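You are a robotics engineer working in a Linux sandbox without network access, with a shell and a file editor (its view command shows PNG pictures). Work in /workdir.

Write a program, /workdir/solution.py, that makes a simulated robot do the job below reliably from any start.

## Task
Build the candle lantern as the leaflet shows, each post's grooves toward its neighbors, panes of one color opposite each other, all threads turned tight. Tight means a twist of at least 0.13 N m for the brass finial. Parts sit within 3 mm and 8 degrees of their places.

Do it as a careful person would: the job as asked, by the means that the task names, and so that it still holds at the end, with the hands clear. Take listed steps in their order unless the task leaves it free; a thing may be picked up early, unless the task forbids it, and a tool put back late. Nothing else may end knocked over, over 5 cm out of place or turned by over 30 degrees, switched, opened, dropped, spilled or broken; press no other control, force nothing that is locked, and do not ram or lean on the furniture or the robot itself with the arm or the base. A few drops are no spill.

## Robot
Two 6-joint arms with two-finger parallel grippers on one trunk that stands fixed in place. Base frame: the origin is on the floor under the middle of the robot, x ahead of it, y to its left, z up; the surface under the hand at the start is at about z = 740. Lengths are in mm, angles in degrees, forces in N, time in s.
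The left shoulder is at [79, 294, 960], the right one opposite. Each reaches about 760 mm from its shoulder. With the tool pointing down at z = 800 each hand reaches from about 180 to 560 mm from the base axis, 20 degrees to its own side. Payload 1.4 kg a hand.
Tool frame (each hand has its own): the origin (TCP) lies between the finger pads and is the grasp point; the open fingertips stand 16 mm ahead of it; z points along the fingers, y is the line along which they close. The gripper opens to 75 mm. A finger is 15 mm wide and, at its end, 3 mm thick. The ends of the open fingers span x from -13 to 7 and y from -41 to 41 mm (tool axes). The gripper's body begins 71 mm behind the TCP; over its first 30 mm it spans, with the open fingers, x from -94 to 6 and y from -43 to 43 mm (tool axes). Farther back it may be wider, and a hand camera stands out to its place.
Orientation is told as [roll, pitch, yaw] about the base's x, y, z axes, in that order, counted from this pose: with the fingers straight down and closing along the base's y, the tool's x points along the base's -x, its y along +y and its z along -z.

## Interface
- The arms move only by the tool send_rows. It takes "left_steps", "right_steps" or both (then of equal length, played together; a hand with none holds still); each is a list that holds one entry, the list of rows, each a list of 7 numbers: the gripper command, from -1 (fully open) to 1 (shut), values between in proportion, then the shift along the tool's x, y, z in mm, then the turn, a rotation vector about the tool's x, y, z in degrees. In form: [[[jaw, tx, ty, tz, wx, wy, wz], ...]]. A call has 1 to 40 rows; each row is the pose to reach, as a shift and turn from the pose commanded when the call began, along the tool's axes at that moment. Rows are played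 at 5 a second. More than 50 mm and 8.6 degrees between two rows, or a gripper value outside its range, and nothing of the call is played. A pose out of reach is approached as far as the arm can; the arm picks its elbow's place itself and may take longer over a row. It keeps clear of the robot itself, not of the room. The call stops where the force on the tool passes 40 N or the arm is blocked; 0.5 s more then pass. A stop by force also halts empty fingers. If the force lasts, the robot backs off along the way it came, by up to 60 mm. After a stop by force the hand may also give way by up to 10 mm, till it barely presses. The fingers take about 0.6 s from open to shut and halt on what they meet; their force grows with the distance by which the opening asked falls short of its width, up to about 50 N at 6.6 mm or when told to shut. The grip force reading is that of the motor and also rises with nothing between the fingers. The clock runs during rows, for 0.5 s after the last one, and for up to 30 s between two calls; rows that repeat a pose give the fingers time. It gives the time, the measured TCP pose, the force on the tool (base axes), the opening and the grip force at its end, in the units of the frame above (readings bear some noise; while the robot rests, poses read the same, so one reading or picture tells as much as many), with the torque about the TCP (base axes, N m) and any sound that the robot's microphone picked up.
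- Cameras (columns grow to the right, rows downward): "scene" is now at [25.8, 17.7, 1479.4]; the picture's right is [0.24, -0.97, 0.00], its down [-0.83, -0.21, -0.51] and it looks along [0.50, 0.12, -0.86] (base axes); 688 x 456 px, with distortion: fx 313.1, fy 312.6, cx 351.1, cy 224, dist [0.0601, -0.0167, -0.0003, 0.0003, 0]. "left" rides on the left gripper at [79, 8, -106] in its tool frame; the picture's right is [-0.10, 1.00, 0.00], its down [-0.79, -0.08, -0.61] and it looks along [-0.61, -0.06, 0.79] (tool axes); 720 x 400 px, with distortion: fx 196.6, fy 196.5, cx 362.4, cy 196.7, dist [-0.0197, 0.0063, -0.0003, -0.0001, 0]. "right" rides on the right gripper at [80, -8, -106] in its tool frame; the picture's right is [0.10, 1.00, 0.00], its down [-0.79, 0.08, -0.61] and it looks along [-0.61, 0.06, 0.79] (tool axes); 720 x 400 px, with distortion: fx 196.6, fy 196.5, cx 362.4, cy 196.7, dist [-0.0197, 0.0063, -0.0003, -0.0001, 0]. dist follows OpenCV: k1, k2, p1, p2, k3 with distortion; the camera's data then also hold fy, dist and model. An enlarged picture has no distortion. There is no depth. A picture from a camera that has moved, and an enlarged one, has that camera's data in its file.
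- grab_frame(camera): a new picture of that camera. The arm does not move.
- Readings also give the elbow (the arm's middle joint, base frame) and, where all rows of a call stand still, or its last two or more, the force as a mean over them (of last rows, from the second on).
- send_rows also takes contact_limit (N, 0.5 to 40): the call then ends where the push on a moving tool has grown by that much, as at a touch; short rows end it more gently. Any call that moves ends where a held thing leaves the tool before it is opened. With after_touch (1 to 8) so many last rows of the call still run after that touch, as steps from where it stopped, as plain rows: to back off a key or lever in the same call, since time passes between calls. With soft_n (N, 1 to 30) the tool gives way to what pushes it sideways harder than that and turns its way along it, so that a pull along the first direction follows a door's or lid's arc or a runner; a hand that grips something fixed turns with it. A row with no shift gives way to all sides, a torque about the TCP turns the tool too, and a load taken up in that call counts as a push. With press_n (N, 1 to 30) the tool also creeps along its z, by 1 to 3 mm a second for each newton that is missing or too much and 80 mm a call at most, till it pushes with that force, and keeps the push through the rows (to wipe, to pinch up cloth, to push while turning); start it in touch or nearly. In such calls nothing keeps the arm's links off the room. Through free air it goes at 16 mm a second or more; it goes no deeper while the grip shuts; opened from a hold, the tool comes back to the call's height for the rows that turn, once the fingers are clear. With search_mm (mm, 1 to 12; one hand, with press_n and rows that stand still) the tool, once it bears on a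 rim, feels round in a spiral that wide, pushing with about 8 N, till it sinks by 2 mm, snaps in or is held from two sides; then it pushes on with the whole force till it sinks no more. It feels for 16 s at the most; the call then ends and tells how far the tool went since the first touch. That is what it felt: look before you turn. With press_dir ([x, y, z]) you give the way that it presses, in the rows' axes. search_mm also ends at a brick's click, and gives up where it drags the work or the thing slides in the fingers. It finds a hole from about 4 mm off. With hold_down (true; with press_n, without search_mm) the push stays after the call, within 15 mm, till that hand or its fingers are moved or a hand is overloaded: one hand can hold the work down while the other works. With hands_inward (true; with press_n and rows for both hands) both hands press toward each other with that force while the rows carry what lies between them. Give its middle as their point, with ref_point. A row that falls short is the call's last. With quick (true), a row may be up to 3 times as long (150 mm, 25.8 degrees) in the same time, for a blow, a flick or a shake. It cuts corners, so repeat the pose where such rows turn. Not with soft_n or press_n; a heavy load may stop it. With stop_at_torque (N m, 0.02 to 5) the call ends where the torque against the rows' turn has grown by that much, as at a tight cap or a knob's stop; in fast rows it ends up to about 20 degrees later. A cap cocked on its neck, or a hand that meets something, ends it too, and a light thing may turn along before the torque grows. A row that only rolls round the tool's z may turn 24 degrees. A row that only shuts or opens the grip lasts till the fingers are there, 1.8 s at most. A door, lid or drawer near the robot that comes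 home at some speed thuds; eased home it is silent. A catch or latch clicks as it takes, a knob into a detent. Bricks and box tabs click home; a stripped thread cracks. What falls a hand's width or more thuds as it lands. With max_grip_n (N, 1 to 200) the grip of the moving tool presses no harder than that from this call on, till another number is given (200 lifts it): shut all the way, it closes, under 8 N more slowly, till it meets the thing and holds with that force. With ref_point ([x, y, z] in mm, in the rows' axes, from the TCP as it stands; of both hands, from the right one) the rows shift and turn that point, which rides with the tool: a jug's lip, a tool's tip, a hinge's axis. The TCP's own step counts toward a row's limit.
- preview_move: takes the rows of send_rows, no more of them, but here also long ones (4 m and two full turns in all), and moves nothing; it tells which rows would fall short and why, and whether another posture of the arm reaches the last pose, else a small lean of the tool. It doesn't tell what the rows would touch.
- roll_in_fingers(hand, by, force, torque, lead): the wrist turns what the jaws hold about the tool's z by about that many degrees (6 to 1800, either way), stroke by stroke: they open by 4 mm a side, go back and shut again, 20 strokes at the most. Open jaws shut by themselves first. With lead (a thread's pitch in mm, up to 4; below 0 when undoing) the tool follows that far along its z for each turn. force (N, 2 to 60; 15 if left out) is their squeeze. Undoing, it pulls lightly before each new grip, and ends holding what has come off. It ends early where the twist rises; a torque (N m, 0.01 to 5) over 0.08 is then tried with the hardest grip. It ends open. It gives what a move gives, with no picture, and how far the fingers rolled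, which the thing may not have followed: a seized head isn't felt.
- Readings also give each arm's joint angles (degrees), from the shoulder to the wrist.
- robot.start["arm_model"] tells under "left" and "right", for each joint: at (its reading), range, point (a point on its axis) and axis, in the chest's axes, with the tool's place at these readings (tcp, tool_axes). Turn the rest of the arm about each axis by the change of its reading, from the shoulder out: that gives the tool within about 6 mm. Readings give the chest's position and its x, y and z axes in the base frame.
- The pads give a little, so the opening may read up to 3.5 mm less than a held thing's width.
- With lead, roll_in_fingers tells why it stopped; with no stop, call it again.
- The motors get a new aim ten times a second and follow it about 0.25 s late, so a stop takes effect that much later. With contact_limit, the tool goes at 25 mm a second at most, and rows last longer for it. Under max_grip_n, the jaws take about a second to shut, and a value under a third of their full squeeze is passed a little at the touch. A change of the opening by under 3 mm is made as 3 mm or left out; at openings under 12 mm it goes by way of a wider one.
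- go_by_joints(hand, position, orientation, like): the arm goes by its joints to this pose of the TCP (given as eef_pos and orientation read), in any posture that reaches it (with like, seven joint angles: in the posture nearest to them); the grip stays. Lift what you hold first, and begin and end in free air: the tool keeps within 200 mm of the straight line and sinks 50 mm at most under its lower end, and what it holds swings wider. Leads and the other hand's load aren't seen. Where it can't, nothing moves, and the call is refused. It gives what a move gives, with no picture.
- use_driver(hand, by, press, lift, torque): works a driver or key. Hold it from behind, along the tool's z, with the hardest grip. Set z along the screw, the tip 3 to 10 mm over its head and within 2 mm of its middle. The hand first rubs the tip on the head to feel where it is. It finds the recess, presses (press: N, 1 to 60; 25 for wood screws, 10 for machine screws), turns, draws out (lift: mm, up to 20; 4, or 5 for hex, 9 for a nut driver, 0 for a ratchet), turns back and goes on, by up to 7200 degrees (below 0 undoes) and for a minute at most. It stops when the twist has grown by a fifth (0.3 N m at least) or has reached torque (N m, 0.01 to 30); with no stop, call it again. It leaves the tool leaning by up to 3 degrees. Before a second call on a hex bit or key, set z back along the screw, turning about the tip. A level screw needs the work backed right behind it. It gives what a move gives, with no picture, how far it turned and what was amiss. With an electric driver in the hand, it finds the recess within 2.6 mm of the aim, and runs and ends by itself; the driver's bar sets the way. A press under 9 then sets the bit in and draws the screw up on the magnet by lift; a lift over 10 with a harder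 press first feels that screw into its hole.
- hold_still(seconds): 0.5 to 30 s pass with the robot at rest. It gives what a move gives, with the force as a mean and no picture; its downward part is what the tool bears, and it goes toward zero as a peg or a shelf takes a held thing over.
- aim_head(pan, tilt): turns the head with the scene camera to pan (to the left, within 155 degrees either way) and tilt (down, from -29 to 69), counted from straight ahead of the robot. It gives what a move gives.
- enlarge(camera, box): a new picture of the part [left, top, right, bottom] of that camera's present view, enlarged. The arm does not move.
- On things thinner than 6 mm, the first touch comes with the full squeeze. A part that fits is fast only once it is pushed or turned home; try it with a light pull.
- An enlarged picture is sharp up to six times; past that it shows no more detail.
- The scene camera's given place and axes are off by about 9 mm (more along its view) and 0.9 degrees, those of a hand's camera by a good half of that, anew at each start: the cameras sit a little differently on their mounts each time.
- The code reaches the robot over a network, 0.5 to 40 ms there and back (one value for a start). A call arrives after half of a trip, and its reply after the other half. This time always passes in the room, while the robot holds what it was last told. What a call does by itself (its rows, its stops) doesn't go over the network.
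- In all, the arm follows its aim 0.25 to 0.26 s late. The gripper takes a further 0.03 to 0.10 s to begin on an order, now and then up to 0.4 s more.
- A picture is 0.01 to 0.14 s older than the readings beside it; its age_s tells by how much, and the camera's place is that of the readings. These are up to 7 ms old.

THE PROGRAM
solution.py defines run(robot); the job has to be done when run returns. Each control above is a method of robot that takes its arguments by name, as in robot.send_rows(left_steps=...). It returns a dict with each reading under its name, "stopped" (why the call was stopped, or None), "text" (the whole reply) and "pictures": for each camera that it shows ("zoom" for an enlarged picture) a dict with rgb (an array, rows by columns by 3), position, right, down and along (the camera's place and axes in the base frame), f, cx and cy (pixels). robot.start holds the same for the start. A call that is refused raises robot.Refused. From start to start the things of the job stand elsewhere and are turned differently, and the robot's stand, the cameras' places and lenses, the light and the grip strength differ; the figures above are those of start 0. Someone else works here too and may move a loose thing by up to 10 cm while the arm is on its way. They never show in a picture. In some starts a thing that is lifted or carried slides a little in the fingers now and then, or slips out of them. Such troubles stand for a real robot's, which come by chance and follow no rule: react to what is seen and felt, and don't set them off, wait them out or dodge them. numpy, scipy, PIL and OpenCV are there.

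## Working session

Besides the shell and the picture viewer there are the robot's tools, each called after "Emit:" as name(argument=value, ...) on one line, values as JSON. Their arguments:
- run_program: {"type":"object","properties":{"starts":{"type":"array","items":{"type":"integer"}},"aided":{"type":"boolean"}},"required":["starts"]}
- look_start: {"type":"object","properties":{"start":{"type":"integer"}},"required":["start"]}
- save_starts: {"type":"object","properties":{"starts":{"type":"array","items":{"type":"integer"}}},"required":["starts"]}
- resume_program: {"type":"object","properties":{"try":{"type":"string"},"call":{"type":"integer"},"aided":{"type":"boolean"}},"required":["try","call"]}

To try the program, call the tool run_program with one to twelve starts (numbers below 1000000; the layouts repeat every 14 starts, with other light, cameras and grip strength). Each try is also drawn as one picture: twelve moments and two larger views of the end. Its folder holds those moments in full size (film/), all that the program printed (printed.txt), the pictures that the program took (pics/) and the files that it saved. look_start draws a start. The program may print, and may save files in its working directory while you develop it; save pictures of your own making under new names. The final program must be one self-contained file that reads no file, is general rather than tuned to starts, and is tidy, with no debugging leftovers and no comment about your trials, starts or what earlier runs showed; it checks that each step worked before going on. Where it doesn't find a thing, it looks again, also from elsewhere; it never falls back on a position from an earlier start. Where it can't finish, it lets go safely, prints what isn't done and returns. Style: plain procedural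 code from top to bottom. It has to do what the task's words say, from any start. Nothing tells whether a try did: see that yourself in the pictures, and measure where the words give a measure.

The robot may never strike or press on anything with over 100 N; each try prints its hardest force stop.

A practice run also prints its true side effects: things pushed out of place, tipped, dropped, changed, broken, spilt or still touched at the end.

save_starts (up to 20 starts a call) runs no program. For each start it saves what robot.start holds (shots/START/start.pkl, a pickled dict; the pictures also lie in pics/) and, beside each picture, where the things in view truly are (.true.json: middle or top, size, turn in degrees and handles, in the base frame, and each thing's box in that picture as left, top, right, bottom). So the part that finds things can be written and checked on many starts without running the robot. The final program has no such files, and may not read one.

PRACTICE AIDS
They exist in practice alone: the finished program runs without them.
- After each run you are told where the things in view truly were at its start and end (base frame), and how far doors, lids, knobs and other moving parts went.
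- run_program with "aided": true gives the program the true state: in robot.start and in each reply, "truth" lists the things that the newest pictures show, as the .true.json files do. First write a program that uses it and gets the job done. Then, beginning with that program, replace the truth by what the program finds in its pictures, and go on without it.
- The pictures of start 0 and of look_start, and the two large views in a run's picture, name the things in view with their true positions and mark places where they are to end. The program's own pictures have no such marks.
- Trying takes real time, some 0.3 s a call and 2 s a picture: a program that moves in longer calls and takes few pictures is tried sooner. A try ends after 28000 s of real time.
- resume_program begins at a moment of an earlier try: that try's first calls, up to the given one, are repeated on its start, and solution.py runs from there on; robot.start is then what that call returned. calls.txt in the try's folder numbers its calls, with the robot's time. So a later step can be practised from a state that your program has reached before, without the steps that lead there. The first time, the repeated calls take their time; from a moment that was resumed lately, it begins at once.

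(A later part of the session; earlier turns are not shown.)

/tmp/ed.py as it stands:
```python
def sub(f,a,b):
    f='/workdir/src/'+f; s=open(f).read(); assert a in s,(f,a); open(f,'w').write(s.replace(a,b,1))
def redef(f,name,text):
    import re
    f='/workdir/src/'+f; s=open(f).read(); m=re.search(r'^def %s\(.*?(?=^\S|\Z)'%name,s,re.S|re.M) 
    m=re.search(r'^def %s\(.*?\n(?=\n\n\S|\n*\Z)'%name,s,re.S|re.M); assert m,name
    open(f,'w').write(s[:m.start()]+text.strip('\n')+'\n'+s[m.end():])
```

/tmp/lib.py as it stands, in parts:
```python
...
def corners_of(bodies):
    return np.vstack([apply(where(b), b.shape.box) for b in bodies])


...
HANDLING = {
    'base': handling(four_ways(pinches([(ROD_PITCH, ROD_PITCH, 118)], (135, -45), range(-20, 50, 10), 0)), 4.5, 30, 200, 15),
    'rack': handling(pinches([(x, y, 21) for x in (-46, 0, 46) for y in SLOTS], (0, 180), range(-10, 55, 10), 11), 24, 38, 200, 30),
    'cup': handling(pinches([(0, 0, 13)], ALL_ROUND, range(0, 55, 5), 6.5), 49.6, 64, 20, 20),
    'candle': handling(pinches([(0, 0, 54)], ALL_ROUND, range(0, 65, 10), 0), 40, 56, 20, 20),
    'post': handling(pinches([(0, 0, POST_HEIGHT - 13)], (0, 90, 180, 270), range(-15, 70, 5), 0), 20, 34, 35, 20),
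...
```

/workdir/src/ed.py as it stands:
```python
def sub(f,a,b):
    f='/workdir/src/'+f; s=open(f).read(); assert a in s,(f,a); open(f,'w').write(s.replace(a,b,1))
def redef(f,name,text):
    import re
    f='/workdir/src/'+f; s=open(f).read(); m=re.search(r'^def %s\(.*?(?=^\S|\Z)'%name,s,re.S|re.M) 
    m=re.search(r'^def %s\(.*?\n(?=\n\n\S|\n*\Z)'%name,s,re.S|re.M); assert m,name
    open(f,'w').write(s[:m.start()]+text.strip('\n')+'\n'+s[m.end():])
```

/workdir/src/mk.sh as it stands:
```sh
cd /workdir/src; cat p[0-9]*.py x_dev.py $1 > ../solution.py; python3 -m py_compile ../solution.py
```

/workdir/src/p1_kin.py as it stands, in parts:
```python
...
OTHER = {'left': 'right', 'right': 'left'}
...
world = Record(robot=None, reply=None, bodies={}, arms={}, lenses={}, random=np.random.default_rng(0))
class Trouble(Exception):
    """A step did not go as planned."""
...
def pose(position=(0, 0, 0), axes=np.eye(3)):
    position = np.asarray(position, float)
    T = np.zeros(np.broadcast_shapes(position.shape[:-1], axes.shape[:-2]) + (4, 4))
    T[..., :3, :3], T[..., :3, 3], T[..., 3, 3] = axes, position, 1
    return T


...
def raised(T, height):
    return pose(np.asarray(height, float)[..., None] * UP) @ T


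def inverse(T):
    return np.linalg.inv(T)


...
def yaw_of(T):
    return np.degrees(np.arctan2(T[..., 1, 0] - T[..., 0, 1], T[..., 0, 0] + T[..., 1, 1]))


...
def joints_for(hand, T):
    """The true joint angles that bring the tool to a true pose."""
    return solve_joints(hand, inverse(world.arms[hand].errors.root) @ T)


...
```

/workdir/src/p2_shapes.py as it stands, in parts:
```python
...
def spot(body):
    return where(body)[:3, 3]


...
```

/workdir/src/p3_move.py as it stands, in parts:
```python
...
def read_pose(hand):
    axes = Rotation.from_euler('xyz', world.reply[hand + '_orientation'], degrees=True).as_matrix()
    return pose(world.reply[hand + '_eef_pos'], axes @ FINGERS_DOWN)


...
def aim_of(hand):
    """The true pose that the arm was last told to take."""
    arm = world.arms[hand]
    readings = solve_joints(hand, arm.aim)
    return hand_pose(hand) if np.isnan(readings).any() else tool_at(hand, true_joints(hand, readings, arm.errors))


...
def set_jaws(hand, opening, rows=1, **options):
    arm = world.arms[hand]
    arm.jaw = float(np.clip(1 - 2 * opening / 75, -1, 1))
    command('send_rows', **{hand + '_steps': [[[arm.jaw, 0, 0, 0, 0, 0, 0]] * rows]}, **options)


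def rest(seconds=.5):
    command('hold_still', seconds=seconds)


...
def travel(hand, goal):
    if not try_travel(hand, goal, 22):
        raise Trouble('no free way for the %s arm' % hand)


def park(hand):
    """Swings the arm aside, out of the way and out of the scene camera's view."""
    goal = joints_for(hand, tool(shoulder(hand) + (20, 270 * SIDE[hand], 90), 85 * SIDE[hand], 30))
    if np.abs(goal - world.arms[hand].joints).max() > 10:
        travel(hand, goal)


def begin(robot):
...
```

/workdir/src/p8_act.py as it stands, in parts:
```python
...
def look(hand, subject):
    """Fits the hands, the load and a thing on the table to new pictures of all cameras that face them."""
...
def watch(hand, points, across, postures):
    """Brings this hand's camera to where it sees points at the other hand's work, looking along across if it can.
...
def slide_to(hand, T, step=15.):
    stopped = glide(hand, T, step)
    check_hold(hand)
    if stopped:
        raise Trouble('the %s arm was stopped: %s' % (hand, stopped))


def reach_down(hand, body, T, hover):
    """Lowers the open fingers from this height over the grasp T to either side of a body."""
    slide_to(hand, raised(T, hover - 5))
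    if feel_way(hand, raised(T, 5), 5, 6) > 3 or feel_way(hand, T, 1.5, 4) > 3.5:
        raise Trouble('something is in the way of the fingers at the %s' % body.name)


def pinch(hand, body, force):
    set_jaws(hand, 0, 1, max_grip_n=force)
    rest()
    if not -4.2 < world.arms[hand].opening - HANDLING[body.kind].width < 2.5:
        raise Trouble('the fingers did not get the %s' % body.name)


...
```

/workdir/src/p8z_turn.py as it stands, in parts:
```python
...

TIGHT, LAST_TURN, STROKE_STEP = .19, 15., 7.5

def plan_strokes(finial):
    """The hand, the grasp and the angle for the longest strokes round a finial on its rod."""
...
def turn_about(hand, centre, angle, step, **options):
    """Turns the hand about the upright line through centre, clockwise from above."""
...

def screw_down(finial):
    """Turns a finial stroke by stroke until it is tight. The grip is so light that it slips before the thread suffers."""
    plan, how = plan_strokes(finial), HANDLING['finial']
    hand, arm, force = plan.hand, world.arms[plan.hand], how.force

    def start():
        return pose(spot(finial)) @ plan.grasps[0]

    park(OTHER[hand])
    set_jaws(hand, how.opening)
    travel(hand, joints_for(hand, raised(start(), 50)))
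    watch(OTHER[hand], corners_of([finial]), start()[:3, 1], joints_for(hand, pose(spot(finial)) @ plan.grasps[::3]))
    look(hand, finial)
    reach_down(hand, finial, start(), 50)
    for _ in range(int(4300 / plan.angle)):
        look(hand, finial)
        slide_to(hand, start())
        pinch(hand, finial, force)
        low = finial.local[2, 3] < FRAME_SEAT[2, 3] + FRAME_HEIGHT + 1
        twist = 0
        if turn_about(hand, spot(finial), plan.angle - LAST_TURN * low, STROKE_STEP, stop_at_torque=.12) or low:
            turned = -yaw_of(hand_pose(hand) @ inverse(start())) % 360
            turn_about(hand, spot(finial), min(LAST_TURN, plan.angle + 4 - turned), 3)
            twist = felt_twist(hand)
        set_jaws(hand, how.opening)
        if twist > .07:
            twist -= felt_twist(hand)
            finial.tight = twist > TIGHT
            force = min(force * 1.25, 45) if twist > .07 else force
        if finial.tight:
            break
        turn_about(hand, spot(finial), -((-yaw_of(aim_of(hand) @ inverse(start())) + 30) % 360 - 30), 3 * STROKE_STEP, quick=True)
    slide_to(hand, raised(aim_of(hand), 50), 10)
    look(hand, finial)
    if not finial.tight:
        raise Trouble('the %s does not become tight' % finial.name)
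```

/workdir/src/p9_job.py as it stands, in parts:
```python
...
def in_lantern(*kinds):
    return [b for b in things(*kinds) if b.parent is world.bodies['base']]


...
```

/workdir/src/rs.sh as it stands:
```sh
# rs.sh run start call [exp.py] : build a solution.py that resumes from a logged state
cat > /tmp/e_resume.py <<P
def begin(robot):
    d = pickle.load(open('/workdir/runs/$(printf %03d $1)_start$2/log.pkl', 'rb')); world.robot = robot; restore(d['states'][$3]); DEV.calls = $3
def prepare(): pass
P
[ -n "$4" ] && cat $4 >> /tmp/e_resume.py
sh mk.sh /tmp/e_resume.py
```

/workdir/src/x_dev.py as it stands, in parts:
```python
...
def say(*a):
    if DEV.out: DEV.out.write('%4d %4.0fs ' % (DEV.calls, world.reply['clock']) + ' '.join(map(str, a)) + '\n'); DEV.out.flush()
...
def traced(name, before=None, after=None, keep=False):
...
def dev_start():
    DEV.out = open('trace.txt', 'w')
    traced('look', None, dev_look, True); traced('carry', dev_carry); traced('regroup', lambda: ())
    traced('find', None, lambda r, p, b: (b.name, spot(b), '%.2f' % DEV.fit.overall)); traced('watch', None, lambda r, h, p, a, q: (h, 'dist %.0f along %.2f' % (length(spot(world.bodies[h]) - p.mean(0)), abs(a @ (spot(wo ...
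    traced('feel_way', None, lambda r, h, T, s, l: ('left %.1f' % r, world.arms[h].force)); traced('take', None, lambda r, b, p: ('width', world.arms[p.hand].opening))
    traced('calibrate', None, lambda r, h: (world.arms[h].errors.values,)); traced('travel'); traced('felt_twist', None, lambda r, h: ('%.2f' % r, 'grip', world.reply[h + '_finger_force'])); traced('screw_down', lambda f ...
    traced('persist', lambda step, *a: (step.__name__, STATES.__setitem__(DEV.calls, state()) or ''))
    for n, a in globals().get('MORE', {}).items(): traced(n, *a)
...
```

```bash
cd /workdir/src; cat p5_find.py p6_cal.py
```

```text
# ---------------------------------------------------------------- finding things

WORK_AREA = np.stack(np.meshgrid(np.arange(150., 900, 6), np.arange(-560., 620, 6), TABLE), -1).reshape(-1, 3)
SYMMETRY = {'leaflet': 120, 'base': 90, 'frame': 90, 'holder': 180, 'rack': 360}
LOOSE = ['rack', 'holder', 'base', 'frame', 'leaflet', 'cup', 'candle'] + ['finial %d' % i for i in range(4)]
PANES = ('pink pane', 'teal pane')


def lay_out_model():
    """Enters all things of the job; they stay nowhere until they are found."""
    for name in LOOSE:
        add_body(name, name.split()[0], NOWHERE)
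    for i in range(4):
        add_body('post %d' % i, 'post', pose((PEGS[i], 0, HOLDER_TOP)), world.bodies['holder'])
        add_body('pane %d' % i, PANES[i // 2], pose((0, SLOTS[i], RACK_FLOOR)), world.bodies['rack'])


def distance_to_arms(points):
    return np.min([length(points[..., :2] - shoulder(hand)[:2]) for hand in SIDE], 0)


def floor_points(ignore=()):
    """A search tree of the points of the table that things other than these stand over."""
    ignore = [b for root in ignore for b in family(root)]
    return cKDTree(np.vstack([apply(where(b), b.shape.skin)[:, :2] for b in standing() if not any(b is i for i in ignore)]))


def pattern(root):
    """Coloured points and upper edges of a body and its load, in its own frame, and points just beside it."""
    paint, edges, skin = {}, [], []
    for body in family(root):
        T, form = inverse(where(root)) @ where(body), body.shape
        upper = form.paint[form.paint[:, 2] >= form.paint[:, 2].max() / 2]
        paint.setdefault(form.colour, []).append(apply(T, upper * (.9, .9, 1)))
        level = (form.points[:, 2] >= upper[:, 2].min()) & (np.abs(form.ways[:, 2]) < .1)
        edges.append(np.hstack([apply(T, form.points[level]), form.ways[level] @ T[:3, :3].T]))
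        skin.append(apply(T, form.skin))
    edges = thin(np.vstack(edges), 80)
    beside = world.random.uniform(-1, 1, (2000, 3)) * (root.shape.box[0] + (16, 16, 0))
    beside = thin(beside[cKDTree(np.vstack(skin)).query(beside)[0] > 9], 50)
    return Record(edges=edges[:, :3], ways=edges[:, 3:], beside=beside,
                  paint={colour: thin(np.vstack(points), 50) for colour, points in paint.items()})


def vacant_pixels(picture, root):
    """The part of a picture that no other known thing covers."""
    vacant, back = np.ones(picture.size[::-1], np.uint8), inverse(where(picture.camera))
    for body in things():
        if found(body) and lineage(body)[-1] is not root:
            for solid in body.shape.solids:
                seen = apply(back @ where(body), solid)
                if seen[:, 2].min() > 25:
                    cv2.fillConvexPoly(vacant, cv2.convexHull(project(picture, seen).astype(np.int32)), 0)
    return cv2.erode(vacant, np.ones((5, 5)))


def likely_places(picture, root, count):
    """The poses on the table at which a body fits the picture best."""
    marks, back, vacant = pattern(root), inverse(where(picture.camera)), vacant_pixels(picture, root)
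    own = colour_map(picture, root.shape.colour)
    others = [b for b in things() if b is not root and b.parent is None and found(b)]
    places = WORK_AREA[(distance_to_arms(WORK_AREA) < 740 + .4 * root.shape.radius) & (room_on_table(WORK_AREA) > -15)]
    places = places[inside(picture, apply(back, places), 0)]
    if others and len(places):
        taken = cKDTree(np.vstack([apply(where(b), b.shape.paint)[:, :2] for b in others]))
        places = places[taken.query(places[:, :2])[0] > min(root.shape.box[0, :2].min() - 6, 40)]
    if root.kind in SYMMETRY:
        colour, points = list(marks.paint.items())[-1]
        seen = apply(back, places[:, None] + points * (.7, .7, 1))
        places = places[np.argsort(-lookup(picture, colour_map(picture, colour) * vacant, seen).mean(-1))[:900]]
    poses, scores = [], []
    for yaw in np.arange(-150, -150 + SYMMETRY.get(root.kind, 1), 3 if root.kind == 'leaflet' else 9):
        T = upright(places, yaw)
        colour, edge = match(picture, marks, back @ T, 6, vacant)
        spill = 0 if root.kind == 'candle' else lookup(picture, own * vacant, apply(back @ T, marks.beside)).mean(-1)
        poses.append(T)
        scores.append(colour + edge - .7 * spill)
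    poses, scores, best = np.concatenate(poses), np.concatenate(scores), []
    while len(best) < count and len(scores):
        best.append(poses[scores.argmax()])
        far = length(poses[:, :3, 3] - best[-1][:3, 3]) > max(root.shape.radius / 4, 20)
        poses, scores = poses[far], scores[far]
    return best


def tell_colour(pictures, pane):
    top = apply(where(pane), prism(circle(35) * (1, 0), 100, 112))
    pane.kind = max(PANES, key=lambda kind: sum(
        lookup(p, colour_map(p, SHAPES[kind].colour), apply(inverse(where(p.camera)), top)).sum() for p in pictures))
    pane.shape = SHAPES[pane.kind]


def face_grooves(pictures, post):
    """Turns a post of the model by quarters so that its grooves lie as in the pictures. Gives the turn."""
    start, shares = post.local, {}
    post.shape = POST_HEAD
    for yaw in (0, 90, 180, -90):
        post.local = start @ upright(yaw=yaw)
        result = fit(pictures, [post], {post.name: on_table(.4, 1, .3)}, (2, 1.5))
        shares[yaw] = result.overall * (result.count[post.name] > 15) + .05 * (yaw == 0)
    yaw = max(shares, key=shares.get)
    post.shape, post.local = SHAPES['post'], start @ upright(yaw=yaw)
    return yaw


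def stand_on_table(camera, root):
    """Slides a body along the line of sight until it stands upright on the table."""
    eye, point = spot(camera), apply(where(root), [root.shape.middle])[0]
    height = root.shape.middle[2]
    point = eye + (point - eye) * (TABLE + height - eye[2]) / (point[2] - eye[2])
    root.local = upright(point, yaw_of(where(root))) @ pose(-root.shape.middle)


def confirm(camera, root):
    """Fits a body on the table to a close picture. Gives that picture if the body truly is there."""
    bodies, big = family(root), root.kind in SYMMETRY
    picture = snap(camera, corners_of(bodies), 10)
    search([picture], bodies, root, (3, 3, 5, .6, .6, 3) if big else (3, 3, 0, 0, 0, 0), 5, 400)
    freedom = {root.name: on_table(8, 3, 8, 1) if big else on_table(4, 1e-3)}
    for pane in bodies[1:] if root.kind == 'rack' else ():
        tell_colour([picture], pane)
        search([picture], [pane], pane, (1, .2, 0, 2.2, 0, .1), 3, 150)
        freedom[pane.name] = (1, .2, 1e-3, 1.5, .1, .2)
    fit([picture], bodies, freedom, (6, 4, 3, 2))
    for post in bodies[1:] if root.kind == 'holder' else ():
        face_grooves([picture], post)
    result = fit([picture], bodies, freedom, (2, 1.5, 1.2))
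    colour = match(picture, template(picture, bodies), np.eye(4)[None], 0)[0][0]
    stand_on_table(picture.camera, root)
    return picture if result.overall > .45 and colour > .4 and sum(result.count.values()) > 12 else None


def find(picture, root):
    """Looks for a body all over a picture. Gives a close picture of it, or None."""
    root.local, tries = NOWHERE, []
    for T in likely_places(picture, root, 4 if root.kind in SYMMETRY else 8):
        root.local = T
        tries.append((search([picture], family(root), root, (4, 4, 0, 0, 0, 4 * (root.kind in SYMMETRY)), 4, 200), root.local))
    for _, T in sorted(tries, key=lambda t: -t[0])[:3]:
        root.local = T
        close = confirm(picture.camera.name, root)
        if close:
            return close
    root.local = NOWHERE
    return None


def overview():
    return mosaic('scene', prism(np.array([(200, -480), (200, 560), (800, -450), (800, 520)]), TABLE, TABLE + 120))


def note_table_outline(picture):
    """Finds the edges of the table, as far as they lie in the picture."""
    grid = np.stack(np.meshgrid(np.arange(120., 900, 5), np.arange(-620., 700, 5), TABLE), -1)[:, :, 0]
    seen = apply(inverse(where(picture.camera)), grid)
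    top = (lookup(picture, colour_map(picture, 'table'), seen) > .4) & inside(picture, seen)
    _, labels, sizes, _ = cv2.connectedComponentsWithStats(cv2.morphologyEx(top.astype(np.uint8), cv2.MORPH_OPEN, np.ones((5, 5))))
    world.table = ConvexHull(grid[labels == 1 + sizes[1:, cv2.CC_STAT_AREA].argmax()][:, :2]).equations


def level_camera(pictures, roots):
    """Corrects the scene camera's pose so that these bodies stand flat on the table."""
    freedom = {'scene': np.repeat((10, 1), 3), **{root.name: on_table(20, 3) for root in roots}}
    fit(pictures, [b for root in roots for b in family(root) if root.kind != 'rack' or b is root], freedom, (8, 6, 4, 3, 2, 1.5, 1.2))


def first_survey():
    for hand in SIDE:
        park(hand)
    command('aim_head', pan=5, tilt=55)
    rest()
    half = world.lenses['scene'].size / 2
    add_body('scene', 'camera', camera_pose(enlarged('scene', half, half)))
    lay_out_model()
    world.table = ConvexHull(rectangle(170, 400, 500, 50)).equations
    picture = overview()
    note_table_outline(picture)
    big = things('rack', 'holder', 'base', 'frame')
    close = [find(picture, root) for root in big]
    level_camera([p for p in close if p], [root for root in big if found(root)])
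    for name in LOOSE[4:]:
        find(picture, world.bodies[name])


def in_view(hand, T, points):
    """For poses of the hand, which of the points its camera sees past the fingers."""
    seen = apply(inverse(T @ world.bodies[hand].local), points)
    x, y = np.moveaxis(seen[..., :2] / np.maximum(seen[..., 2:], 1), -1, 0)
    return (seen[..., 2] > 60) & (np.abs(x) < 1.2) & (y > -.92) & (y < -.12)


def in_sight(eyes, points, around, near=8.):
    """For each eye, which of the points it has a free line of sight to."""
    ways = eyes[..., None, :] - points
    steps = np.arange(near, 200, 6.)[:, None] / length(ways)[..., None, None]
    return around.tree.query(points[:, None] + ways[..., None, :] * steps, distance_upper_bound=7)[0].min(-1) > 6


def random_hand_poses(hand, low, high, count):
    """Reachable poses with the tool in a box, and their joint angles."""
    position = world.random.uniform(low, high, (count, 3))
    yaw = bearing(position - shoulder(hand)) + world.random.uniform(-110, 110, count)
    T = tool(position, yaw, world.random.uniform(-10, 75, count)) @ pose(axes=about([1, 0, 0], world.random.normal(0, 14, count)))
    joints = joints_for(hand, T)
    reached = slack(hand, joints) > 5
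    return T[reached], joints[reached]


def best_view(hand, points, weights):
    """The joint angles from which the hand's camera sees most of these points, and which of them it sees."""
    T, joints = random_hand_poses(hand, (200, 200 * SIDE[hand] - 380, 950), (680, 200 * SIDE[hand] + 380, 1120), 6000)
    eyes, around = (T @ world.bodies[hand].local)[:, :3, 3], surroundings(hand)
    shown = in_view(hand, T, points) & (length(points - eyes[:, None]) < 1.5 * (eyes[:, None, 2] - TABLE))
    best = thin(np.argsort(-(shown @ weights))[:150], 60)
    best = best[clearance(hand, joints[best], loaded_bulk(hand), around, 45) > 40]
    if len(best) == 0:
        raise Trouble('the %s hand has nowhere to look from' % hand)
    shown = shown[best] & in_sight(eyes[best], points, around)
    return joints[best][(shown @ weights).argmax()], shown[(shown @ weights).argmax()]


def seek_from_above(lost, last_places):
    """Looks for things with the hand cameras, first where the scene camera cannot see."""
    points = WORK_AREA[(distance_to_arms(WORK_AREA) < 720) & (room_on_table(WORK_AREA) > 10)] + 12 * UP
    points = points[floor_points().query(points[:, :2])[0] > 12]
    hidden = ~in_sight(spot(world.bodies['scene']), points, surroundings('left'))
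    points = np.vstack([thin(points[hidden], 110), thin(points, 90)])
    weights = np.where(np.arange(len(points)) < min(hidden.sum(), 110), 1, .15)
    for place in last_places:
        weights *= 1 + 4 * (length(points - place) < 110)
    hands = [hand for hand, arm in world.arms.items() if arm.calibrated and not load_of(hand)]
    for _ in range(8 if hands else 0):
        if all(map(found, lost)):
            break
        views = {hand: best_view(hand, points, weights) for hand in hands}
        hand = max(hands, key=lambda h: views[h][1] @ weights)
        joints, shown = views[hand]
        weights[shown] *= .05
        if shown.any() and try_travel(hand, joints, 35):
            settle(hand)
            picture = mosaic(hand, np.vstack([points[shown] + offset for offset in prism(rectangle(30, 30), -12, 60)]))
            for root in lost:
                if not found(root):
                    find(picture, root)
    for hand in hands:
        park(hand)


def resurvey():
    """With both arms aside, checks that the loose things are where the model has them, and seeks those that are not."""
    for hand in SIDE:
        park(hand)
    rest()
    lost, last_places = [], []
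    for root in [b for b in things() if b.parent is None]:
        place = spot(root)
        if not found(root) or not confirm('scene', root):
            root.local = NOWHERE
            lost.append(root)
            last_places.append(place)
    if lost:
        picture = overview()
        lost = [root for root in lost if not find(picture, root)]
    if lost:
        seek_from_above(lost, last_places)


# ---------------------------------------------------------------- calibration

def calibrated_camera(hand, readings, values):
    """The true pose of the hand's camera at these joint readings, if the arm's errors have these values."""
    errors = arm_errors(hand, values)
    return errors.root @ chain(hand, true_joints(hand, readings, errors))[0] @ world.arms[hand].mount @ errors.mount


def calibration_views(hand, marks, count):
    """Joint angles from which the marks are in view, chosen to tell most about the arm's errors."""
    T, joints = random_hand_poses(hand, (200, 200 * SIDE[hand] - 350, 930), (620, 200 * SIDE[hand] + 350, 1120), 20000)
    shown = np.array([in_view(hand, T, corners_of([b])).all(-1) & (length(T[:, :3, 3] - spot(b)) < 430) for b in marks])
    joints = joints[np.argsort(-shown.sum(0).clip(0, 2), kind='stable')[:min(500, shown.any(0).sum())]]
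    joints = joints[clearance(hand, joints, loaded_bulk(hand), surroundings(hand), 65) > 60]
    if len(joints) < count:
        raise Trouble('no views for calibrating the %s arm' % hand)
    back = inverse(calibrated_camera(hand, joints, ERROR_MEAN))
    slopes = np.stack([to_six(back @ calibrated_camera(hand, joints, ERROR_MEAN + e * 1e-3)) * 1e3 for e in np.diag(ERROR_SPREAD)], -1)
    slopes /= np.array([.5, .5, .5, .1, .1, .1])[:, None]
    gains = np.swapaxes(slopes, 1, 2) @ slopes
    known, chosen = np.eye(len(ERROR_MEAN)), []
    for _ in range(count):
        best = np.linalg.slogdet(known + gains)[1].argmax()
        known = known + gains[best]
        chosen.append(joints[best])
    ordered = [world.arms[hand].joints]
    while chosen:
        ordered.append(chosen.pop(np.abs(np.array(chosen) - ordered[-1]).max(1).argmin()))
    return ordered[1:]


def solve_errors(hand, sightings):
    """Fits the arm's errors to the camera poses that were seen. Gives the sightings that agree with the result."""
    arm = world.arms[hand]
    readings, poses, weights = (np.array([getattr(s, key) for s in sightings]) for key in ('readings', 'pose', 'weight'))

    def misses(errors):
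        return (weights @ to_six(inverse(poses) @ calibrated_camera(hand, readings, errors))[..., None])[..., 0]

    def misfit(errors):
        miss = misses(errors)
        return np.concatenate([(errors - ERROR_MEAN) / ERROR_SPREAD, (miss / (1 + (length(miss)[:, None] / 5) ** 2) ** .45).ravel()])

    arm.errors = arm_errors(hand, least_squares(misfit, arm.errors.values, x_scale=ERROR_SPREAD, max_nfev=20).x)
    world.bodies[hand].local = arm.mount @ arm.errors.mount
    note_readings()
    return [seen for seen, miss in zip(sightings, length(misses(arm.errors.values))) if miss < 6]


def weight_of(covariance, floor):
    return np.linalg.cholesky(np.linalg.inv(covariance + np.diag(np.repeat(floor, 3) ** 2))).T


def sight_marks(hand, picture, marks, rough):
    """Where the hand's camera truly is, told from the marks in its picture; None if they do not show well."""
    arm, camera = world.arms[hand], world.bodies[hand]
    mount, best = camera.local, None
    for _ in range(4 if rough else 2):
        search([picture], marks, camera, np.repeat((9, 4), 3) if rough else np.repeat((2, 1), 3), 6 if rough else 3, 1000)
        result = fit([picture], marks, {hand: np.repeat((15, 3), 3)}, (6, 4, 3, 2, 2, 1.5, 1.2))
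        if result.overall > (best.share if best else .6):
            best = Record(pose=where(camera), readings=arm.readings, share=result.overall,
                          weight=weight_of(result.covariance, (.35, .07)))
        camera.local = mount
        if best and best.share > .75:
            break
    return best


def calibrate(hand):
    """Learns the arm's errors from pictures of the large parts, taken in many postures."""
    sightings, agreeing = [], []
    for count in (9, 5, 5, 5):
        roots = [b for b in things('base', 'frame', 'holder') if found(b)]
        for joints in calibration_views(hand, roots, count):
            if not try_travel(hand, joints, 45):
                continue
            settle(hand)
            shown = [b for root in roots if in_view(hand, hand_pose(hand), corners_of([root])).mean() > .5 for b in family(root)]
            rough = len(agreeing) < 4
            seen = shown and sight_marks(hand, snap(hand, corners_of(shown), 35 if rough else 20), shown, rough)
            if seen:
                sightings.append(seen)
                agreeing = solve_errors(hand, sightings)
        if len(agreeing) >= max(7, .7 * len(sightings)):
            world.arms[hand].calibrated = True
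            park(hand)
            return
        resurvey()
    raise Trouble('the %s arm could not be calibrated' % hand)
```

```bash
cd /workdir/src; cat > e_turn.py <<'E'
def tq(h): return world.reply[h + '_ft_torque'][2] * 100
def lag(h): return yaw_of(read_pose(h) @ inverse(world.arms[h].aim))
def _run(robot):
    begin(robot)
    for a in world.arms.values(): a.calibrated = True
    finial = in_lantern('finial')[1]
    plan = plan_strokes(finial); hand = plan.hand; arm = world.arms[hand]
    start = lambda: pose(spot(finial)) @ plan.grasps[0]
    back = lambda: turn_about(hand, spot(finial), -((-yaw_of(aim_of(hand) @ inverse(start())) + 30) % 360 - 30), 22, quick=True)
    travel(hand, joints_for(hand, raised(start(), 50))); watch(OTHER[hand], corners_of([finial]), start()[:3, 1], joints_for(hand, pose(spot(finial)) @ plan.grasps[::3]))
    look(hand, finial); reach_down(hand, finial, start(), 50)
    for k in range(13):
        look(hand, finial) if k % 2 == 0 else None
        slide_to(hand, start()); pinch(hand, finial, 10)
        turn_about(hand, spot(finial), plan.angle, 7.5); a = (tq(hand), lag(hand)); rest(); say('stroke', k, np.array(a), np.array((tq(hand), lag(hand))))
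        set_jaws(hand, 38); back()
    for force in (10, 15, 20, 25, 30, 40, 200):
        look(hand, finial); slide_to(hand, start()); ts = []
        for _ in range(3): rest(); ts.append((tq(hand), lag(hand)))
        pinch(hand, finial, force); ts.append((tq(hand), lag(hand)))
        for _ in range(8):
            turn_about(hand, spot(finial), 5, 2.5); ts.append((tq(hand), lag(hand)))
        say('force', force, world.reply[hand + '_finger_force'], arm.force, '\n', np.array(ts).T); ts = []
        for _ in range(6): rest(); ts.append((tq(hand), lag(hand)))
        set_jaws(hand, 38)
        for _ in range(3): rest(); ts.append((tq(hand), lag(hand)))
        say('   hold\n', np.array(ts).T); back(); look(hand, world.bodies['base'])
    slide_to(hand, raised(aim_of(hand), 50), 10)
E
sh rs.sh 16 42 765 e_turn.py
```

```text
(no output)
```

Emit:
resume_program(try="016_start42", call=765)

```text
start 42: the program ran to its end; ended at 1369 s after 361 calls; force stops 0; side effects: none; picture: runs/024_start42/film.png
truly, at the start (base frame, mm): lantern base middle [500.0, 213.0, 820.0], turned -87.0 degrees; grooved post middle [552.0, 37.0, 814.0], turned -85.0 degrees; grooved post middle [556.0, -13.0, 814.0], turned -85.0 degrees; grooved post middle [561.0, -62.0, 814.0], turned -85.0 degrees; grooved post middle [565.0, -112.0, 814.0], turned -85.0 degrees; candle cup middle [604.0, 373.0, 749.0], turned -162.0 degrees; pillar candle middle [349.0, 234.0, 774.0], turned 71.0 degrees; pink pane middle [370.0, 373.0, 808.0], turned -53.0 degrees; teal pane middle [442.0, 427.0, 808.0], turned -53.0 degrees; pink pane middle [410.0, 403.0, 808.0], turned -53.0 degrees; teal pane middle [482.0, 456.0, 808.0], turned -53.0 degrees; top frame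 middle [356.0, -18.0, 745.0], turned -120.0 degrees; brass finial middle [415.0, -203.0, 752.0], turned -11.0 degrees; brass finial middle [615.0, 93.0, 752.0], turned 78.0 degrees; brass finial middle [497.0, -207.0, 752.0], turned 117.0 degrees; brass finial middle [669.0, -161.0, 752.0], turned -103.0 degrees
truly, at the end (base frame, mm): lantern base middle [328.0, 8.0, 820.0], turned -94.0 degrees; grooved post middle [282.0, 61.0, 818.0], turned -95.0 degrees; grooved post middle [382.0, 54.0, 818.0], turned 175.0 degrees; grooved post middle [274.0, -39.0, 818.0], turned -4.0 degrees; grooved post middle [374.0, -46.0, 818.0], turned 84.0 degrees; pillar candle middle [330.0, 7.0, 794.0], turned -23.0 degrees; pink pane middle [278.0, 11.0, 820.0], turned -94.0 degrees; teal pane middle [332.0, 58.0, 820.0], turned -4.0 degrees; pink pane middle [379.0, 4.0, 820.0], turned -94.0 degrees; teal pane middle [325.0, -43.0, 820.0], turned -4.0 degrees; top frame middle [328.0, 7.0, 885.0], turned 175.0 degrees; brass finial middle [375.0, -46.0, 907.0], turned 31.0 degrees; brass finial middle [282.0, 61.0, 902.0], turned 23.0 degrees; brass finial middle [382.0, 54.0, 907.0], turned 102.0 degrees; post holder middle [559.0, -38.0, 756.0], turned -85.0 degrees; leaflet middle [787.0, 156.0, 873.0], turned -96.0 degrees
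```

```bash
cd /workdir/runs/024_start42; cut -c1-220 trace.txt
```

```text
 768  966s   watch right dist 279 along 0.91
 772  968s   look l n3 base 0.92/228 finial 1 0.74/227 drift 0.3/0.1 off 0.5 at [-49.8 -49.8 154.2   0.1  -0.4 -89.9]
 774  971s   feel_way left 0.0 [0.5 0.  0.7]
 775  972s   feel_way left 0.0 [-0.2  0.6  0.1]
 779  973s   look l n3 base 0.90/239 finial 1 0.80/186 drift 0.6/0.1 off 0.4 at [-49.8 -49.9 154.3  -0.1  -0.1 -89.9]
 784  985s stroke 0 [1.  0.4] [5.  0.4]
 791  999s stroke 1 [4.  0.7] [3.  0.6]
 797 1004s   look l n3 base 0.92/237 finial 1 0.77/186 drift 0.5/0.2 off 0.2 at [-49.9 -49.9 153.4  -0.2   0.  -89.9]
 802 1015s stroke 2 [-1.   0.5] [1.  0.5]
 809 1030s stroke 3 [5.  0.8] [2.  0.8]
 815 1034s   look l n3 base 0.93/239 finial 1 0.77/189 drift 0.6/0.2 off 0.4 at [-49.9 -49.8 152.5  -0.3   0.  -89.9]
 820 1046s stroke 4 [3.  0.7] [2.  0.7]
 827 1060s stroke 5 [1.  0.7] [0.  0.7]
 833 1064s   look l n3 base 0.92/238 finial 1 0.72/190 drift 0.4/0.2 off 0.3 at [-50.  -49.9 151.6  -0.4   0.2 -89.9]
 838 1076s stroke 6 [-3.   0.7] [-1.   0.6]
 845 1090s stroke 7 [2.  0.9] [1. 1.]
 851 1094s   look l n3 base 0.94/234 finial 1 0.68/186 drift 0.5/0.2 off 0.2 at [-50.  -49.9 150.7  -0.4   0.2 -89.9]
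 856 1106s stroke 8 [4.  0.6] [3.  0.5]
 863 1120s stroke 9 [4.  0.7] [1.  0.7]
 869 1124s   look l n3 base 0.92/238 finial 1 0.77/188 drift 0.4/0.2 off 0.2 at [-49.9 -49.9 149.8  -0.3   0.2 -89.9]
 874 1136s stroke 10 [8.  1.1] [7.  1.1]
 881 1151s stroke 11 [-1.   0.5] [1.  0.5]
 887 1155s   look l n3 base 0.93/233 finial 1 0.79/180 drift 0.5/0.2 off 0.3 at [-50.  -49.9 149.7  -0.5   0.2 -89.9]
 892 1166s stroke 12 [0.  0.6] [-4.   0.5]
 898 1171s   look l n3 base 0.93/239 finial 1 0.76/183 drift 0.6/0.2 off 0.4 at [-50.  -49.9 149.7  -0.4   0.2 -89.9]
 912 1186s force 10 11.4 [-0.7  0.7  0.3] 
 [[ 0.  -1.   2.   1.  10.   0.   1.   1.   1.   1.   6.  11. ]
 [ 0.   0.   0.   0.4  0.9  0.8  0.6  0.6  0.7  0.9  1.5  1.3]]
 922 1196s    hold
 [[ 8.  11.   9.   5.   3.   8.   1.  -2.   1. ]
 [ 1.2  1.2  1.2  1.2  1.1  1.1  0.5  0.5  0.5]]
 927 1198s   look l n3 base 0.94/233 drift 0.7/0.2 off 0.1 at [332.8   2.3 740.   -0.   -0.  -90.9]
 931 1200s   look l n3 base 0.94/233 finial 1 0.77/181 drift 0.8/0.2 off 0.1 at [-50.1 -49.9 149.7  -0.5   0.2 -89.9]
 945 1214s force 15 11.4 [-1.2  0.3  0.6] 
 [[ 3.  -1.  -2.   3.   4.   5.   6.   3.  -4.   4.   7.  10. ]
 [ 0.2  0.2  0.2  0.   1.2  1.2  0.7  0.6  0.8  0.7  1.4  1.5]]
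 955 1225s    hold
 [[ 8.  11.  12.   9.   8.   7.   2.   3.   2. ]
 [ 1.5  1.4  1.4  1.4  1.3  1.3  0.5  0.5  0.5]]
 960 1226s   look l n3 base 0.93/239 drift 0.4/0.2 off 0.2 at [332.7   2.3 740.   -0.   -0.  -91. ]
 964 1228s   look l n3 base 0.94/239 finial 1 0.76/187 drift 0.4/0.2 off 0.1 at [-50.  -49.8 149.7  -0.4   0.2 -89.9]
 978 1243s force 20 19.1 [1.2 1.9 0.9] 
 [[ 0.   0.   0.   5.  12.   9.   7.   1.   2.  -1.  15.  18. ]
 [ 0.3  0.3  0.3  0.3  1.4  1.2  0.9  0.6  0.6  0.5  1.7  2.1]]
 988 1253s    hold
 [[16.  17.  16.  11.  13.  12.   0.  -1.  -3. ]
 [ 2.   1.9  1.8  1.8  1.7  1.7  0.7  0.7  0.7]]
 993 1255s   look l n3 base 0.94/233 drift 0.6/0.2 off 0.5 at [332.7   2.3 740.   -0.   -0.  -91. ]
 997 1257s   look l n3 base 0.94/233 finial 1 0.73/182 drift 0.6/0.2 off 0.2 at [-50.  -49.9 149.7  -0.5   0.3 -89.9]
1011 1271s force 25 24.9 [-1.7  2.1 -0.5] 
 [[-1.   1.   2.   7.  16.  14.  11.  10.   1.   4.   7.  24. ]
 [ 0.2  0.2  0.2  0.2  1.5  1.6  1.4  1.1  0.8  0.8  0.6  1.8]]
1021 1282s    hold
 [[17.  15.  12.  14.  13.  13.  -1.   3.   5. ]
 [ 1.6  1.5  1.5  1.4  1.3  1.3  0.8  0.8  0.8]]
1026 1283s   look l n3 base 0.94/233 drift 0.6/0.2 off 0.2 at [332.7   2.4 740.   -0.   -0.  -91.2]
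1030 1285s   look l n3 base 0.93/233 finial 1 0.73/185 drift 0.7/0.2 off 0.1 at [-50.1 -49.9 149.7  -0.5   0.3 -89.9]
1044 1300s force 30 28.7 [0.9 0.1 2.9] 
 [[ 0.  -1.   5.   5.  21.  23.  20.  13.  12.   4.  -5.  13. ]
 [ 0.1  0.1  0.1  0.2  2.   1.8  1.6  1.5  1.   0.5  0.6  1.4]]
1054 1310s    hold
 [[6.  6.  9.  8.  7.  6.  4.  1.  3. ]
 [1.3 1.3 1.2 1.2 1.2 1.2 0.7 0.7 0.7]]
1059 1312s   look l n3 base 0.94/237 drift 0.7/0.2 off 0.3 at [332.8   2.4 740.   -0.   -0.  -91.2]
1063 1314s   look l n3 base 0.92/237 finial 1 0.74/187 drift 0.5/0.2 off 0.1 at [-50.  -49.9 149.7  -0.5   0.3 -89.9]
1077 1328s force 40 42.9 [ 0.4  0.4 -0.4] 
 [[-2.   0.   1.   6.  31.  49.  38.  40.  33.  25.  22.   7. ]
 [-0.1 -0.1 -0.1  0.5  2.4  2.7  2.9  2.7  2.6  2.3  1.9  1.2]]
1087 1338s    hold
 [[4.  6.  6.  0.  2.  3.  0.  3.  1. ]
 [1.2 1.1 1.1 1.  1.  0.9 0.9 0.9 0.9]]
1092 1340s   look l n3 base 0.92/232 drift 0.6/0.2 off 0.4 at [333.    2.5 740.   -0.   -0.  -91.6]
1096 1341s   look l n3 base 0.91/232 finial 1 0.76/174 drift 0.6/0.2 off 0.1 at [-50.  -49.9 149.7  -0.6   0.4 -89.9]
1110 1355s force 200 49.5 [-1.1  1.4  0.3] 
 [[ 0.  -3.   0.  -5.  -1.  20.  37.  45.  49.  43.  43.  26. ]
 [-0.  -0.  -0.   0.1  0.9  2.1  2.8  3.3  3.6  3.5  2.8  2.3]]
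1120 1365s    hold
 [[22.  20.  21.  15.  16.  15.   3.   4.   1. ]
 [ 2.2  2.1  2.   1.9  1.9  1.8  0.7  0.7  0.7]]
1125 1367s   look l n3 base 0.94/230 drift 0.7/0.2 off 0.3 at [335.    3.5 740.   -0.   -0.  -94.1]
1126 1369s END real 619
```

```bash
cd /workdir/src; python3 - <<'E'
from ed import *
sub('p8z_turn.py', "TIGHT, LAST_TURN, STROKE_STEP = .19, 15., 7.5", "TIGHT, STROKE_STEP = .2, 7.5")
redef('p8z_turn.py', 'felt_twist', '''
def felt_twist(hand, count):
    """The mean of the last and some more readings of the torque about the vertical."""
    readings = [world.reply[hand + '_ft_torque'][2]]
    for _ in range(count - 1):
        rest()
        readings.append(world.reply[hand + '_ft_torque'][2])
    return np.mean(readings)


def snug_up(hand, centre, angle):
    """Turns on in small steps until the twist is well over what is asked. Gives the highest twist that was felt."""
    most = 0.
    for _ in range(int(angle / 4)):
        turn_about(hand, centre, 4, 2)
        most = max(most, felt_twist(hand, 2))
        if most > TIGHT + .05:
            break
    return most
''')
redef('p8z_turn.py', 'screw_down', '''
def screw_down(finial):
    """Turns a finial stroke by stroke until it is tight. The grip is so light that it slips before the thread suffers."""
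    plan, how = plan_strokes(finial), HANDLING['finial']
    hand, force = plan.hand, 30.

    def start():
        return pose(spot(finial)) @ plan.grasps[0]

    def turned():
        return (30 - yaw_of(aim_of(hand) @ inverse(start()))) % 360 - 30

    park(OTHER[hand])
    set_jaws(hand, how.opening)
    travel(hand, joints_for(hand, raised(start(), 50)))
    watch(OTHER[hand], corners_of([finial]), start()[:3, 1], joints_for(hand, pose(spot(finial)) @ plan.grasps[::3]))
    look(hand, finial)
    reach_down(hand, finial, start(), 50)
    for stroke in range(int(4300 / plan.angle)):
        look(hand, finial)
        slide_to(hand, start())
        pinch(hand, finial, force)
        twist, overdue = 0, stroke * plan.angle > 2900
        if overdue or turn_about(hand, spot(finial), plan.angle, STROKE_STEP, stop_at_torque=.14):
            twist = snug_up(hand, spot(finial), min(plan.angle - turned(), 64))
        set_jaws(hand, how.opening)
        if twist > .1:
            finial.tight = twist - max(felt_twist(hand, 5), 0) > TIGHT
            force = min(force * 1.12, 44)
        if finial.tight:
            break
        turn_about(hand, spot(finial), -turned(), 3 * STROKE_STEP, quick=True)
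    slide_to(hand, raised(aim_of(hand), 50), 10)
    look(hand, finial)
    if not finial.tight:
        raise Trouble('the %s does not become tight' % finial.name)
''')
sub('x_dev.py', "traced('felt_twist', None, lambda r, h: ('%.2f' % r, 'grip', world.reply[h + '_finger_force']))", "traced('felt_twist', None, lambda r, h, n: ('%.2f' % r, 'grip', world.reply[h + '_finger_force']))")
E
sh mk.sh; cat t_n.py
```

```text
# dry run of the planning on all layouts with a kinematic robot and perfect sight
from fake import *
exec(lib()); command=_command
settle=lambda h:None; look=lambda h,s:None; face_grooves=lambda p,b:0; rest=lambda s=.5:None; resurvey=lambda:None
_sj=set_jaws
def set_jaws(h,o,rows=1,**k):
    _sj(h,o,rows,**k)
    if o==0: world.robot.grip=HANDLING[world.next.kind].width; world.robot.r[h+'_grip_width']=world.robot.grip; world.reply=world.robot.r; note_readings()
_carry=carry
def carry(body,goal,plan):
    world.next=body; g=plan.grasp; world.o+=' %s:%s%d/%.0f%s'%(body.kind[:2],plan.hand[0],np.degrees(np.arccos(-g[2,2]+1e-9*np.sign(g[2,2]))),plan.cost,'*' if goal.direct else '' if goal.parent else '^'); _carry(body,goal,plan); body.local=plan.target
_watch=watch
def watch(h,p,a,q):
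    _watch(h,p,a,q); v=spot(world.bodies[h])-p.mean(0); world.o+='(%d %.1f)'%(length(v),abs(a@v)/length(v))
def regroup(): raise SystemError
for S in map(int,sys.argv[1:]):
    R=Fake(S,globals()); begin(R); t=time.time(); from_truth(R.start['truth']); world.o=''
    world.table=ConvexHull(rectangle(350,600,560,50) if S!=8 else np.array([(285,-35),(700,380),(1000,0),(400,-700),(150,-500)])).equations
    for n in ('frame','cup','candle'):
        if n not in world.bodies: add_body(n,n,upright((420,-380,740)))
    try:
        for h in SIDE: park(h)
        world.rack_home=where(world.bodies['rack']); world.site=choose_site()
        for _,step,*a in STEPS: persist(step,*a)
    except SystemError as e: world.o+=' FAIL '
    print('L%d'%S,world.site[:2],'%ds'%(time.time()-t),'sim %d'%R.r['clock'],world.o,flush=True)
```

Emit:
run_program(starts=[56,57,58,59,60,61,62,63,64,65,66,67])

```text
start 56: the program did not end by itself; ended at 19 s after 18 calls; force stops 0; side effects: none; picture: runs/025_start56/film.png
truly, at the start (base frame, mm): lantern base middle [500.0, 213.0, 820.0], turned -87.0 degrees; grooved post middle [552.0, 37.0, 814.0], turned -85.0 degrees; grooved post middle [556.0, -13.0, 814.0], turned -85.0 degrees; grooved post middle [561.0, -62.0, 814.0], turned -85.0 degrees; grooved post middle [565.0, -112.0, 814.0], turned -85.0 degrees; candle cup middle [603.0, 373.0, 749.0], turned -162.0 degrees; pillar candle middle [349.0, 234.0, 774.0], turned 71.0 degrees; pink pane middle [370.0, 373.0, 808.0], turned -53.0 degrees; teal pane middle [442.0, 427.0, 808.0], turned -53.0 degrees; pink pane middle [410.0, 403.0, 808.0], turned -53.0 degrees; teal pane middle [482.0, 456.0, 808.0], turned -53.0 degrees; top frame middle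 [356.0, -18.0, 745.0], turned -120.0 degrees; brass finial middle [415.0, -203.0, 752.0], turned -11.0 degrees; brass finial middle [615.0, 93.0, 752.0], turned 78.0 degrees; brass finial middle [497.0, -207.0, 752.0], turned 117.0 degrees; brass finial middle [669.0, -161.0, 752.0], turned -103.0 degrees
truly, at the end (base frame, mm): lantern base middle [500.0, 213.0, 820.0], turned -87.0 degrees; grooved post middle [552.0, 37.0, 814.0], turned -85.0 degrees; grooved post middle [556.0, -13.0, 814.0], turned -85.0 degrees; grooved post middle [561.0, -62.0, 814.0], turned -85.0 degrees; grooved post middle [565.0, -112.0, 814.0], turned -85.0 degrees; candle cup middle [603.0, 373.0, 749.0], turned -162.0 degrees; pillar candle middle [349.0, 234.0, 774.0], turned 71.0 degrees; pink pane middle [370.0, 373.0, 808.0], turned -53.0 degrees; teal pane middle [442.0, 427.0, 808.0], turned -53.0 degrees; pink pane middle [410.0, 403.0, 808.0], turned -53.0 degrees; teal pane middle [482.0, 456.0, 808.0], turned -53.0 degrees; top frame middle [356.0, -18.0, 745.0], turned -120.0 degrees; brass finial middle [415.0, -203.0, 752.0], turned -11.0 degrees; brass finial middle [615.0, 93.0, 752.0], turned 78.0 degrees; brass finial middle [497.0, -207.0, 752.0], turned 117.0 degrees; brass finial middle [669.0, -161.0, 752.0], turned -103.0 degrees

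start 57: the simulator could not run this start; take another

start 58: the program ran to its end; ended at 552 s after 344 calls; force stops 0; side effects: none; picture: runs/025_start58/film.png
truly, at the start (base frame, mm): lantern base middle [549.0, 161.0, 820.0], turned 162.0 degrees; grooved post middle [492.0, -31.0, 814.0], turned -76.0 degrees; grooved post middle [504.0, -80.0, 814.0], turned -76.0 degrees; grooved post middle [516.0, -128.0, 814.0], turned -76.0 degrees; grooved post middle [529.0, -177.0, 814.0], turned -76.0 degrees; candle cup middle [402.0, 99.0, 749.0], turned -118.0 degrees; pillar candle middle [617.0, -24.0, 774.0], turned -141.0 degrees; pink pane middle [279.0, 323.0, 808.0], turned -86.0 degrees; teal pane middle [369.0, 330.0, 808.0], turned -86.0 degrees; pink pane middle [329.0, 327.0, 808.0], turned -86.0 degrees; teal pane middle [419.0, 333.0, 808.0], turned -86.0 degrees; top frame middle [378.0, -382.0, 745.0], turned -92.0 degrees; brass finial middle [528.0, -282.0, 752.0], turned 38.0 degrees; brass finial middle [356.0, -205.0, 752.0], turned -63.0 degrees; brass finial middle [368.0, 7.0, 752.0], turned -160.0 degrees; brass finial middle [670.0, -237.0, 752.0], turned -174.0 degrees
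truly, at the end (base frame, mm): lantern base middle [318.0, -32.0, 820.0], turned 90.0 degrees; grooved post middle [268.0, 19.0, 818.0], turned -89.0 degrees; grooved post middle [268.0, -82.0, 818.0], turned 1.0 degrees; grooved post middle [516.0, -128.0, 814.0], turned -76.0 degrees; grooved post middle [529.0, -177.0, 814.0], turned -76.0 degrees; candle cup middle [318.0, -32.0, 765.0], turned -89.0 degrees; pillar candle middle [319.0, -32.0, 794.0], turned -157.0 degrees; pink pane middle [279.0, 323.0, 808.0], turned -86.0 degrees; teal pane middle [369.0, 330.0, 808.0], turned -86.0 degrees; pink pane middle [329.0, 327.0, 808.0], turned -86.0 degrees; teal pane middle [419.0, 333.0, 808.0], turned -86.0 degrees; top frame middle [378.0, -382.0, 745.0], turned -92.0 degrees; brass finial middle [528.0, -282.0, 752.0], turned 38.0 degrees; brass finial middle [356.0, -205.0, 752.0], turned -63.0 degrees; brass finial middle [290.0, 99.0, 752.0], turned 170.0 degrees; post holder middle [510.0, -104.0, 756.0], turned -76.0 degrees
Trying again: the holder is not where it was
Trying again: a pose is out of reach
Trying again: a pose is out of reach
Trying again: a pose is out of reach
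Trying again: a pose is out of reach
Trying again: a pose is out of reach
Trying again: a pose is out of reach
Trying again: a pose is out of reach
Trying again: a pose is out of reach
CRASH Trouble('a pose is out of reach')

start 59: the simulator could not run this start; take another

start 60: the simulator could not run this start; take another

start 61: the simulator could not run this start; take another

start 62: the simulator could not run this start; take another

start 63: the simulator could not run this start; take another

start 64: the simulator could not run this start; take another

start 65: the simulator could not run this start; take another

start 66: the program ran to its end; ended at 2163 s after 1406 calls; force stops 0; side effects: none; picture: runs/025_start66/film.png
truly, at the start (base frame, mm): lantern base middle [523.0, 227.0, 820.0], turned -132.0 degrees; grooved post middle [642.0, 71.0, 814.0], turned -86.0 degrees; grooved post middle [646.0, 21.0, 814.0], turned -86.0 degrees; grooved post middle [650.0, -28.0, 814.0], turned -86.0 degrees; grooved post middle [654.0, -78.0, 814.0], turned -86.0 degrees; candle cup middle [636.0, 424.0, 749.0], turned 68.0 degrees; pillar candle middle [301.0, 248.0, 774.0], turned 84.0 degrees; pink pane middle [381.0, 461.0, 808.0], turned -70.0 degrees; teal pane middle [466.0, 492.0, 808.0], turned -70.0 degrees; pink pane middle [428.0, 478.0, 808.0], turned -70.0 degrees; teal pane middle [512.0, 509.0, 808.0], turned -70.0 degrees; top frame middle [387.0, -61.0, 745.0], turned 168.0 degrees; brass finial middle [553.0, 74.0, 752.0], turned -77.0 degrees; brass finial middle [567.0, -185.0, 752.0], turned 51.0 degrees; brass finial middle [618.0, -169.0, 752.0], turned 171.0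 degrees; brass finial middle [493.0, -280.0, 752.0], turned -21.0 degrees
truly, at the end (base frame, mm): lantern base middle [320.0, -1.0, 820.0], turned -179.0 degrees; grooved post middle [270.0, 48.0, 818.0], turned -91.0 degrees; grooved post middle [371.0, -51.0, 818.0], turned 90.0 degrees; grooved post middle [271.0, -52.0, 818.0], turned 0.0 degrees; candle cup middle [321.0, -1.0, 765.0], turned -6.0 degrees; pillar candle middle [321.0, -1.0, 794.0], turned -18.0 degrees; pink pane middle [270.0, -2.0, 820.0], turned 91.0 degrees; teal pane middle [319.0, 49.0, 820.0], turned -179.0 degrees; pink pane middle [370.0, -1.0, 820.0], turned 91.0 degrees; teal pane middle [320.0, -51.0, 820.0], turned -179.0 degrees; top frame middle [320.0, -2.0, 885.0], turned -89.0 degrees; brass finial middle [271.0, -52.0, 902.0], turned -132.0 degrees; brass finial middle [270.0, 48.0, 902.0], turned 71.0 degrees; brass finial middle [370.0, 49.0, 902.0], turned -123.0 degrees; brass finial middle [371.0, -51.0, 902.0], turned -30.0 degrees
Trying again: the candle is not where it was

start 67: the simulator could not run this start; take another
```

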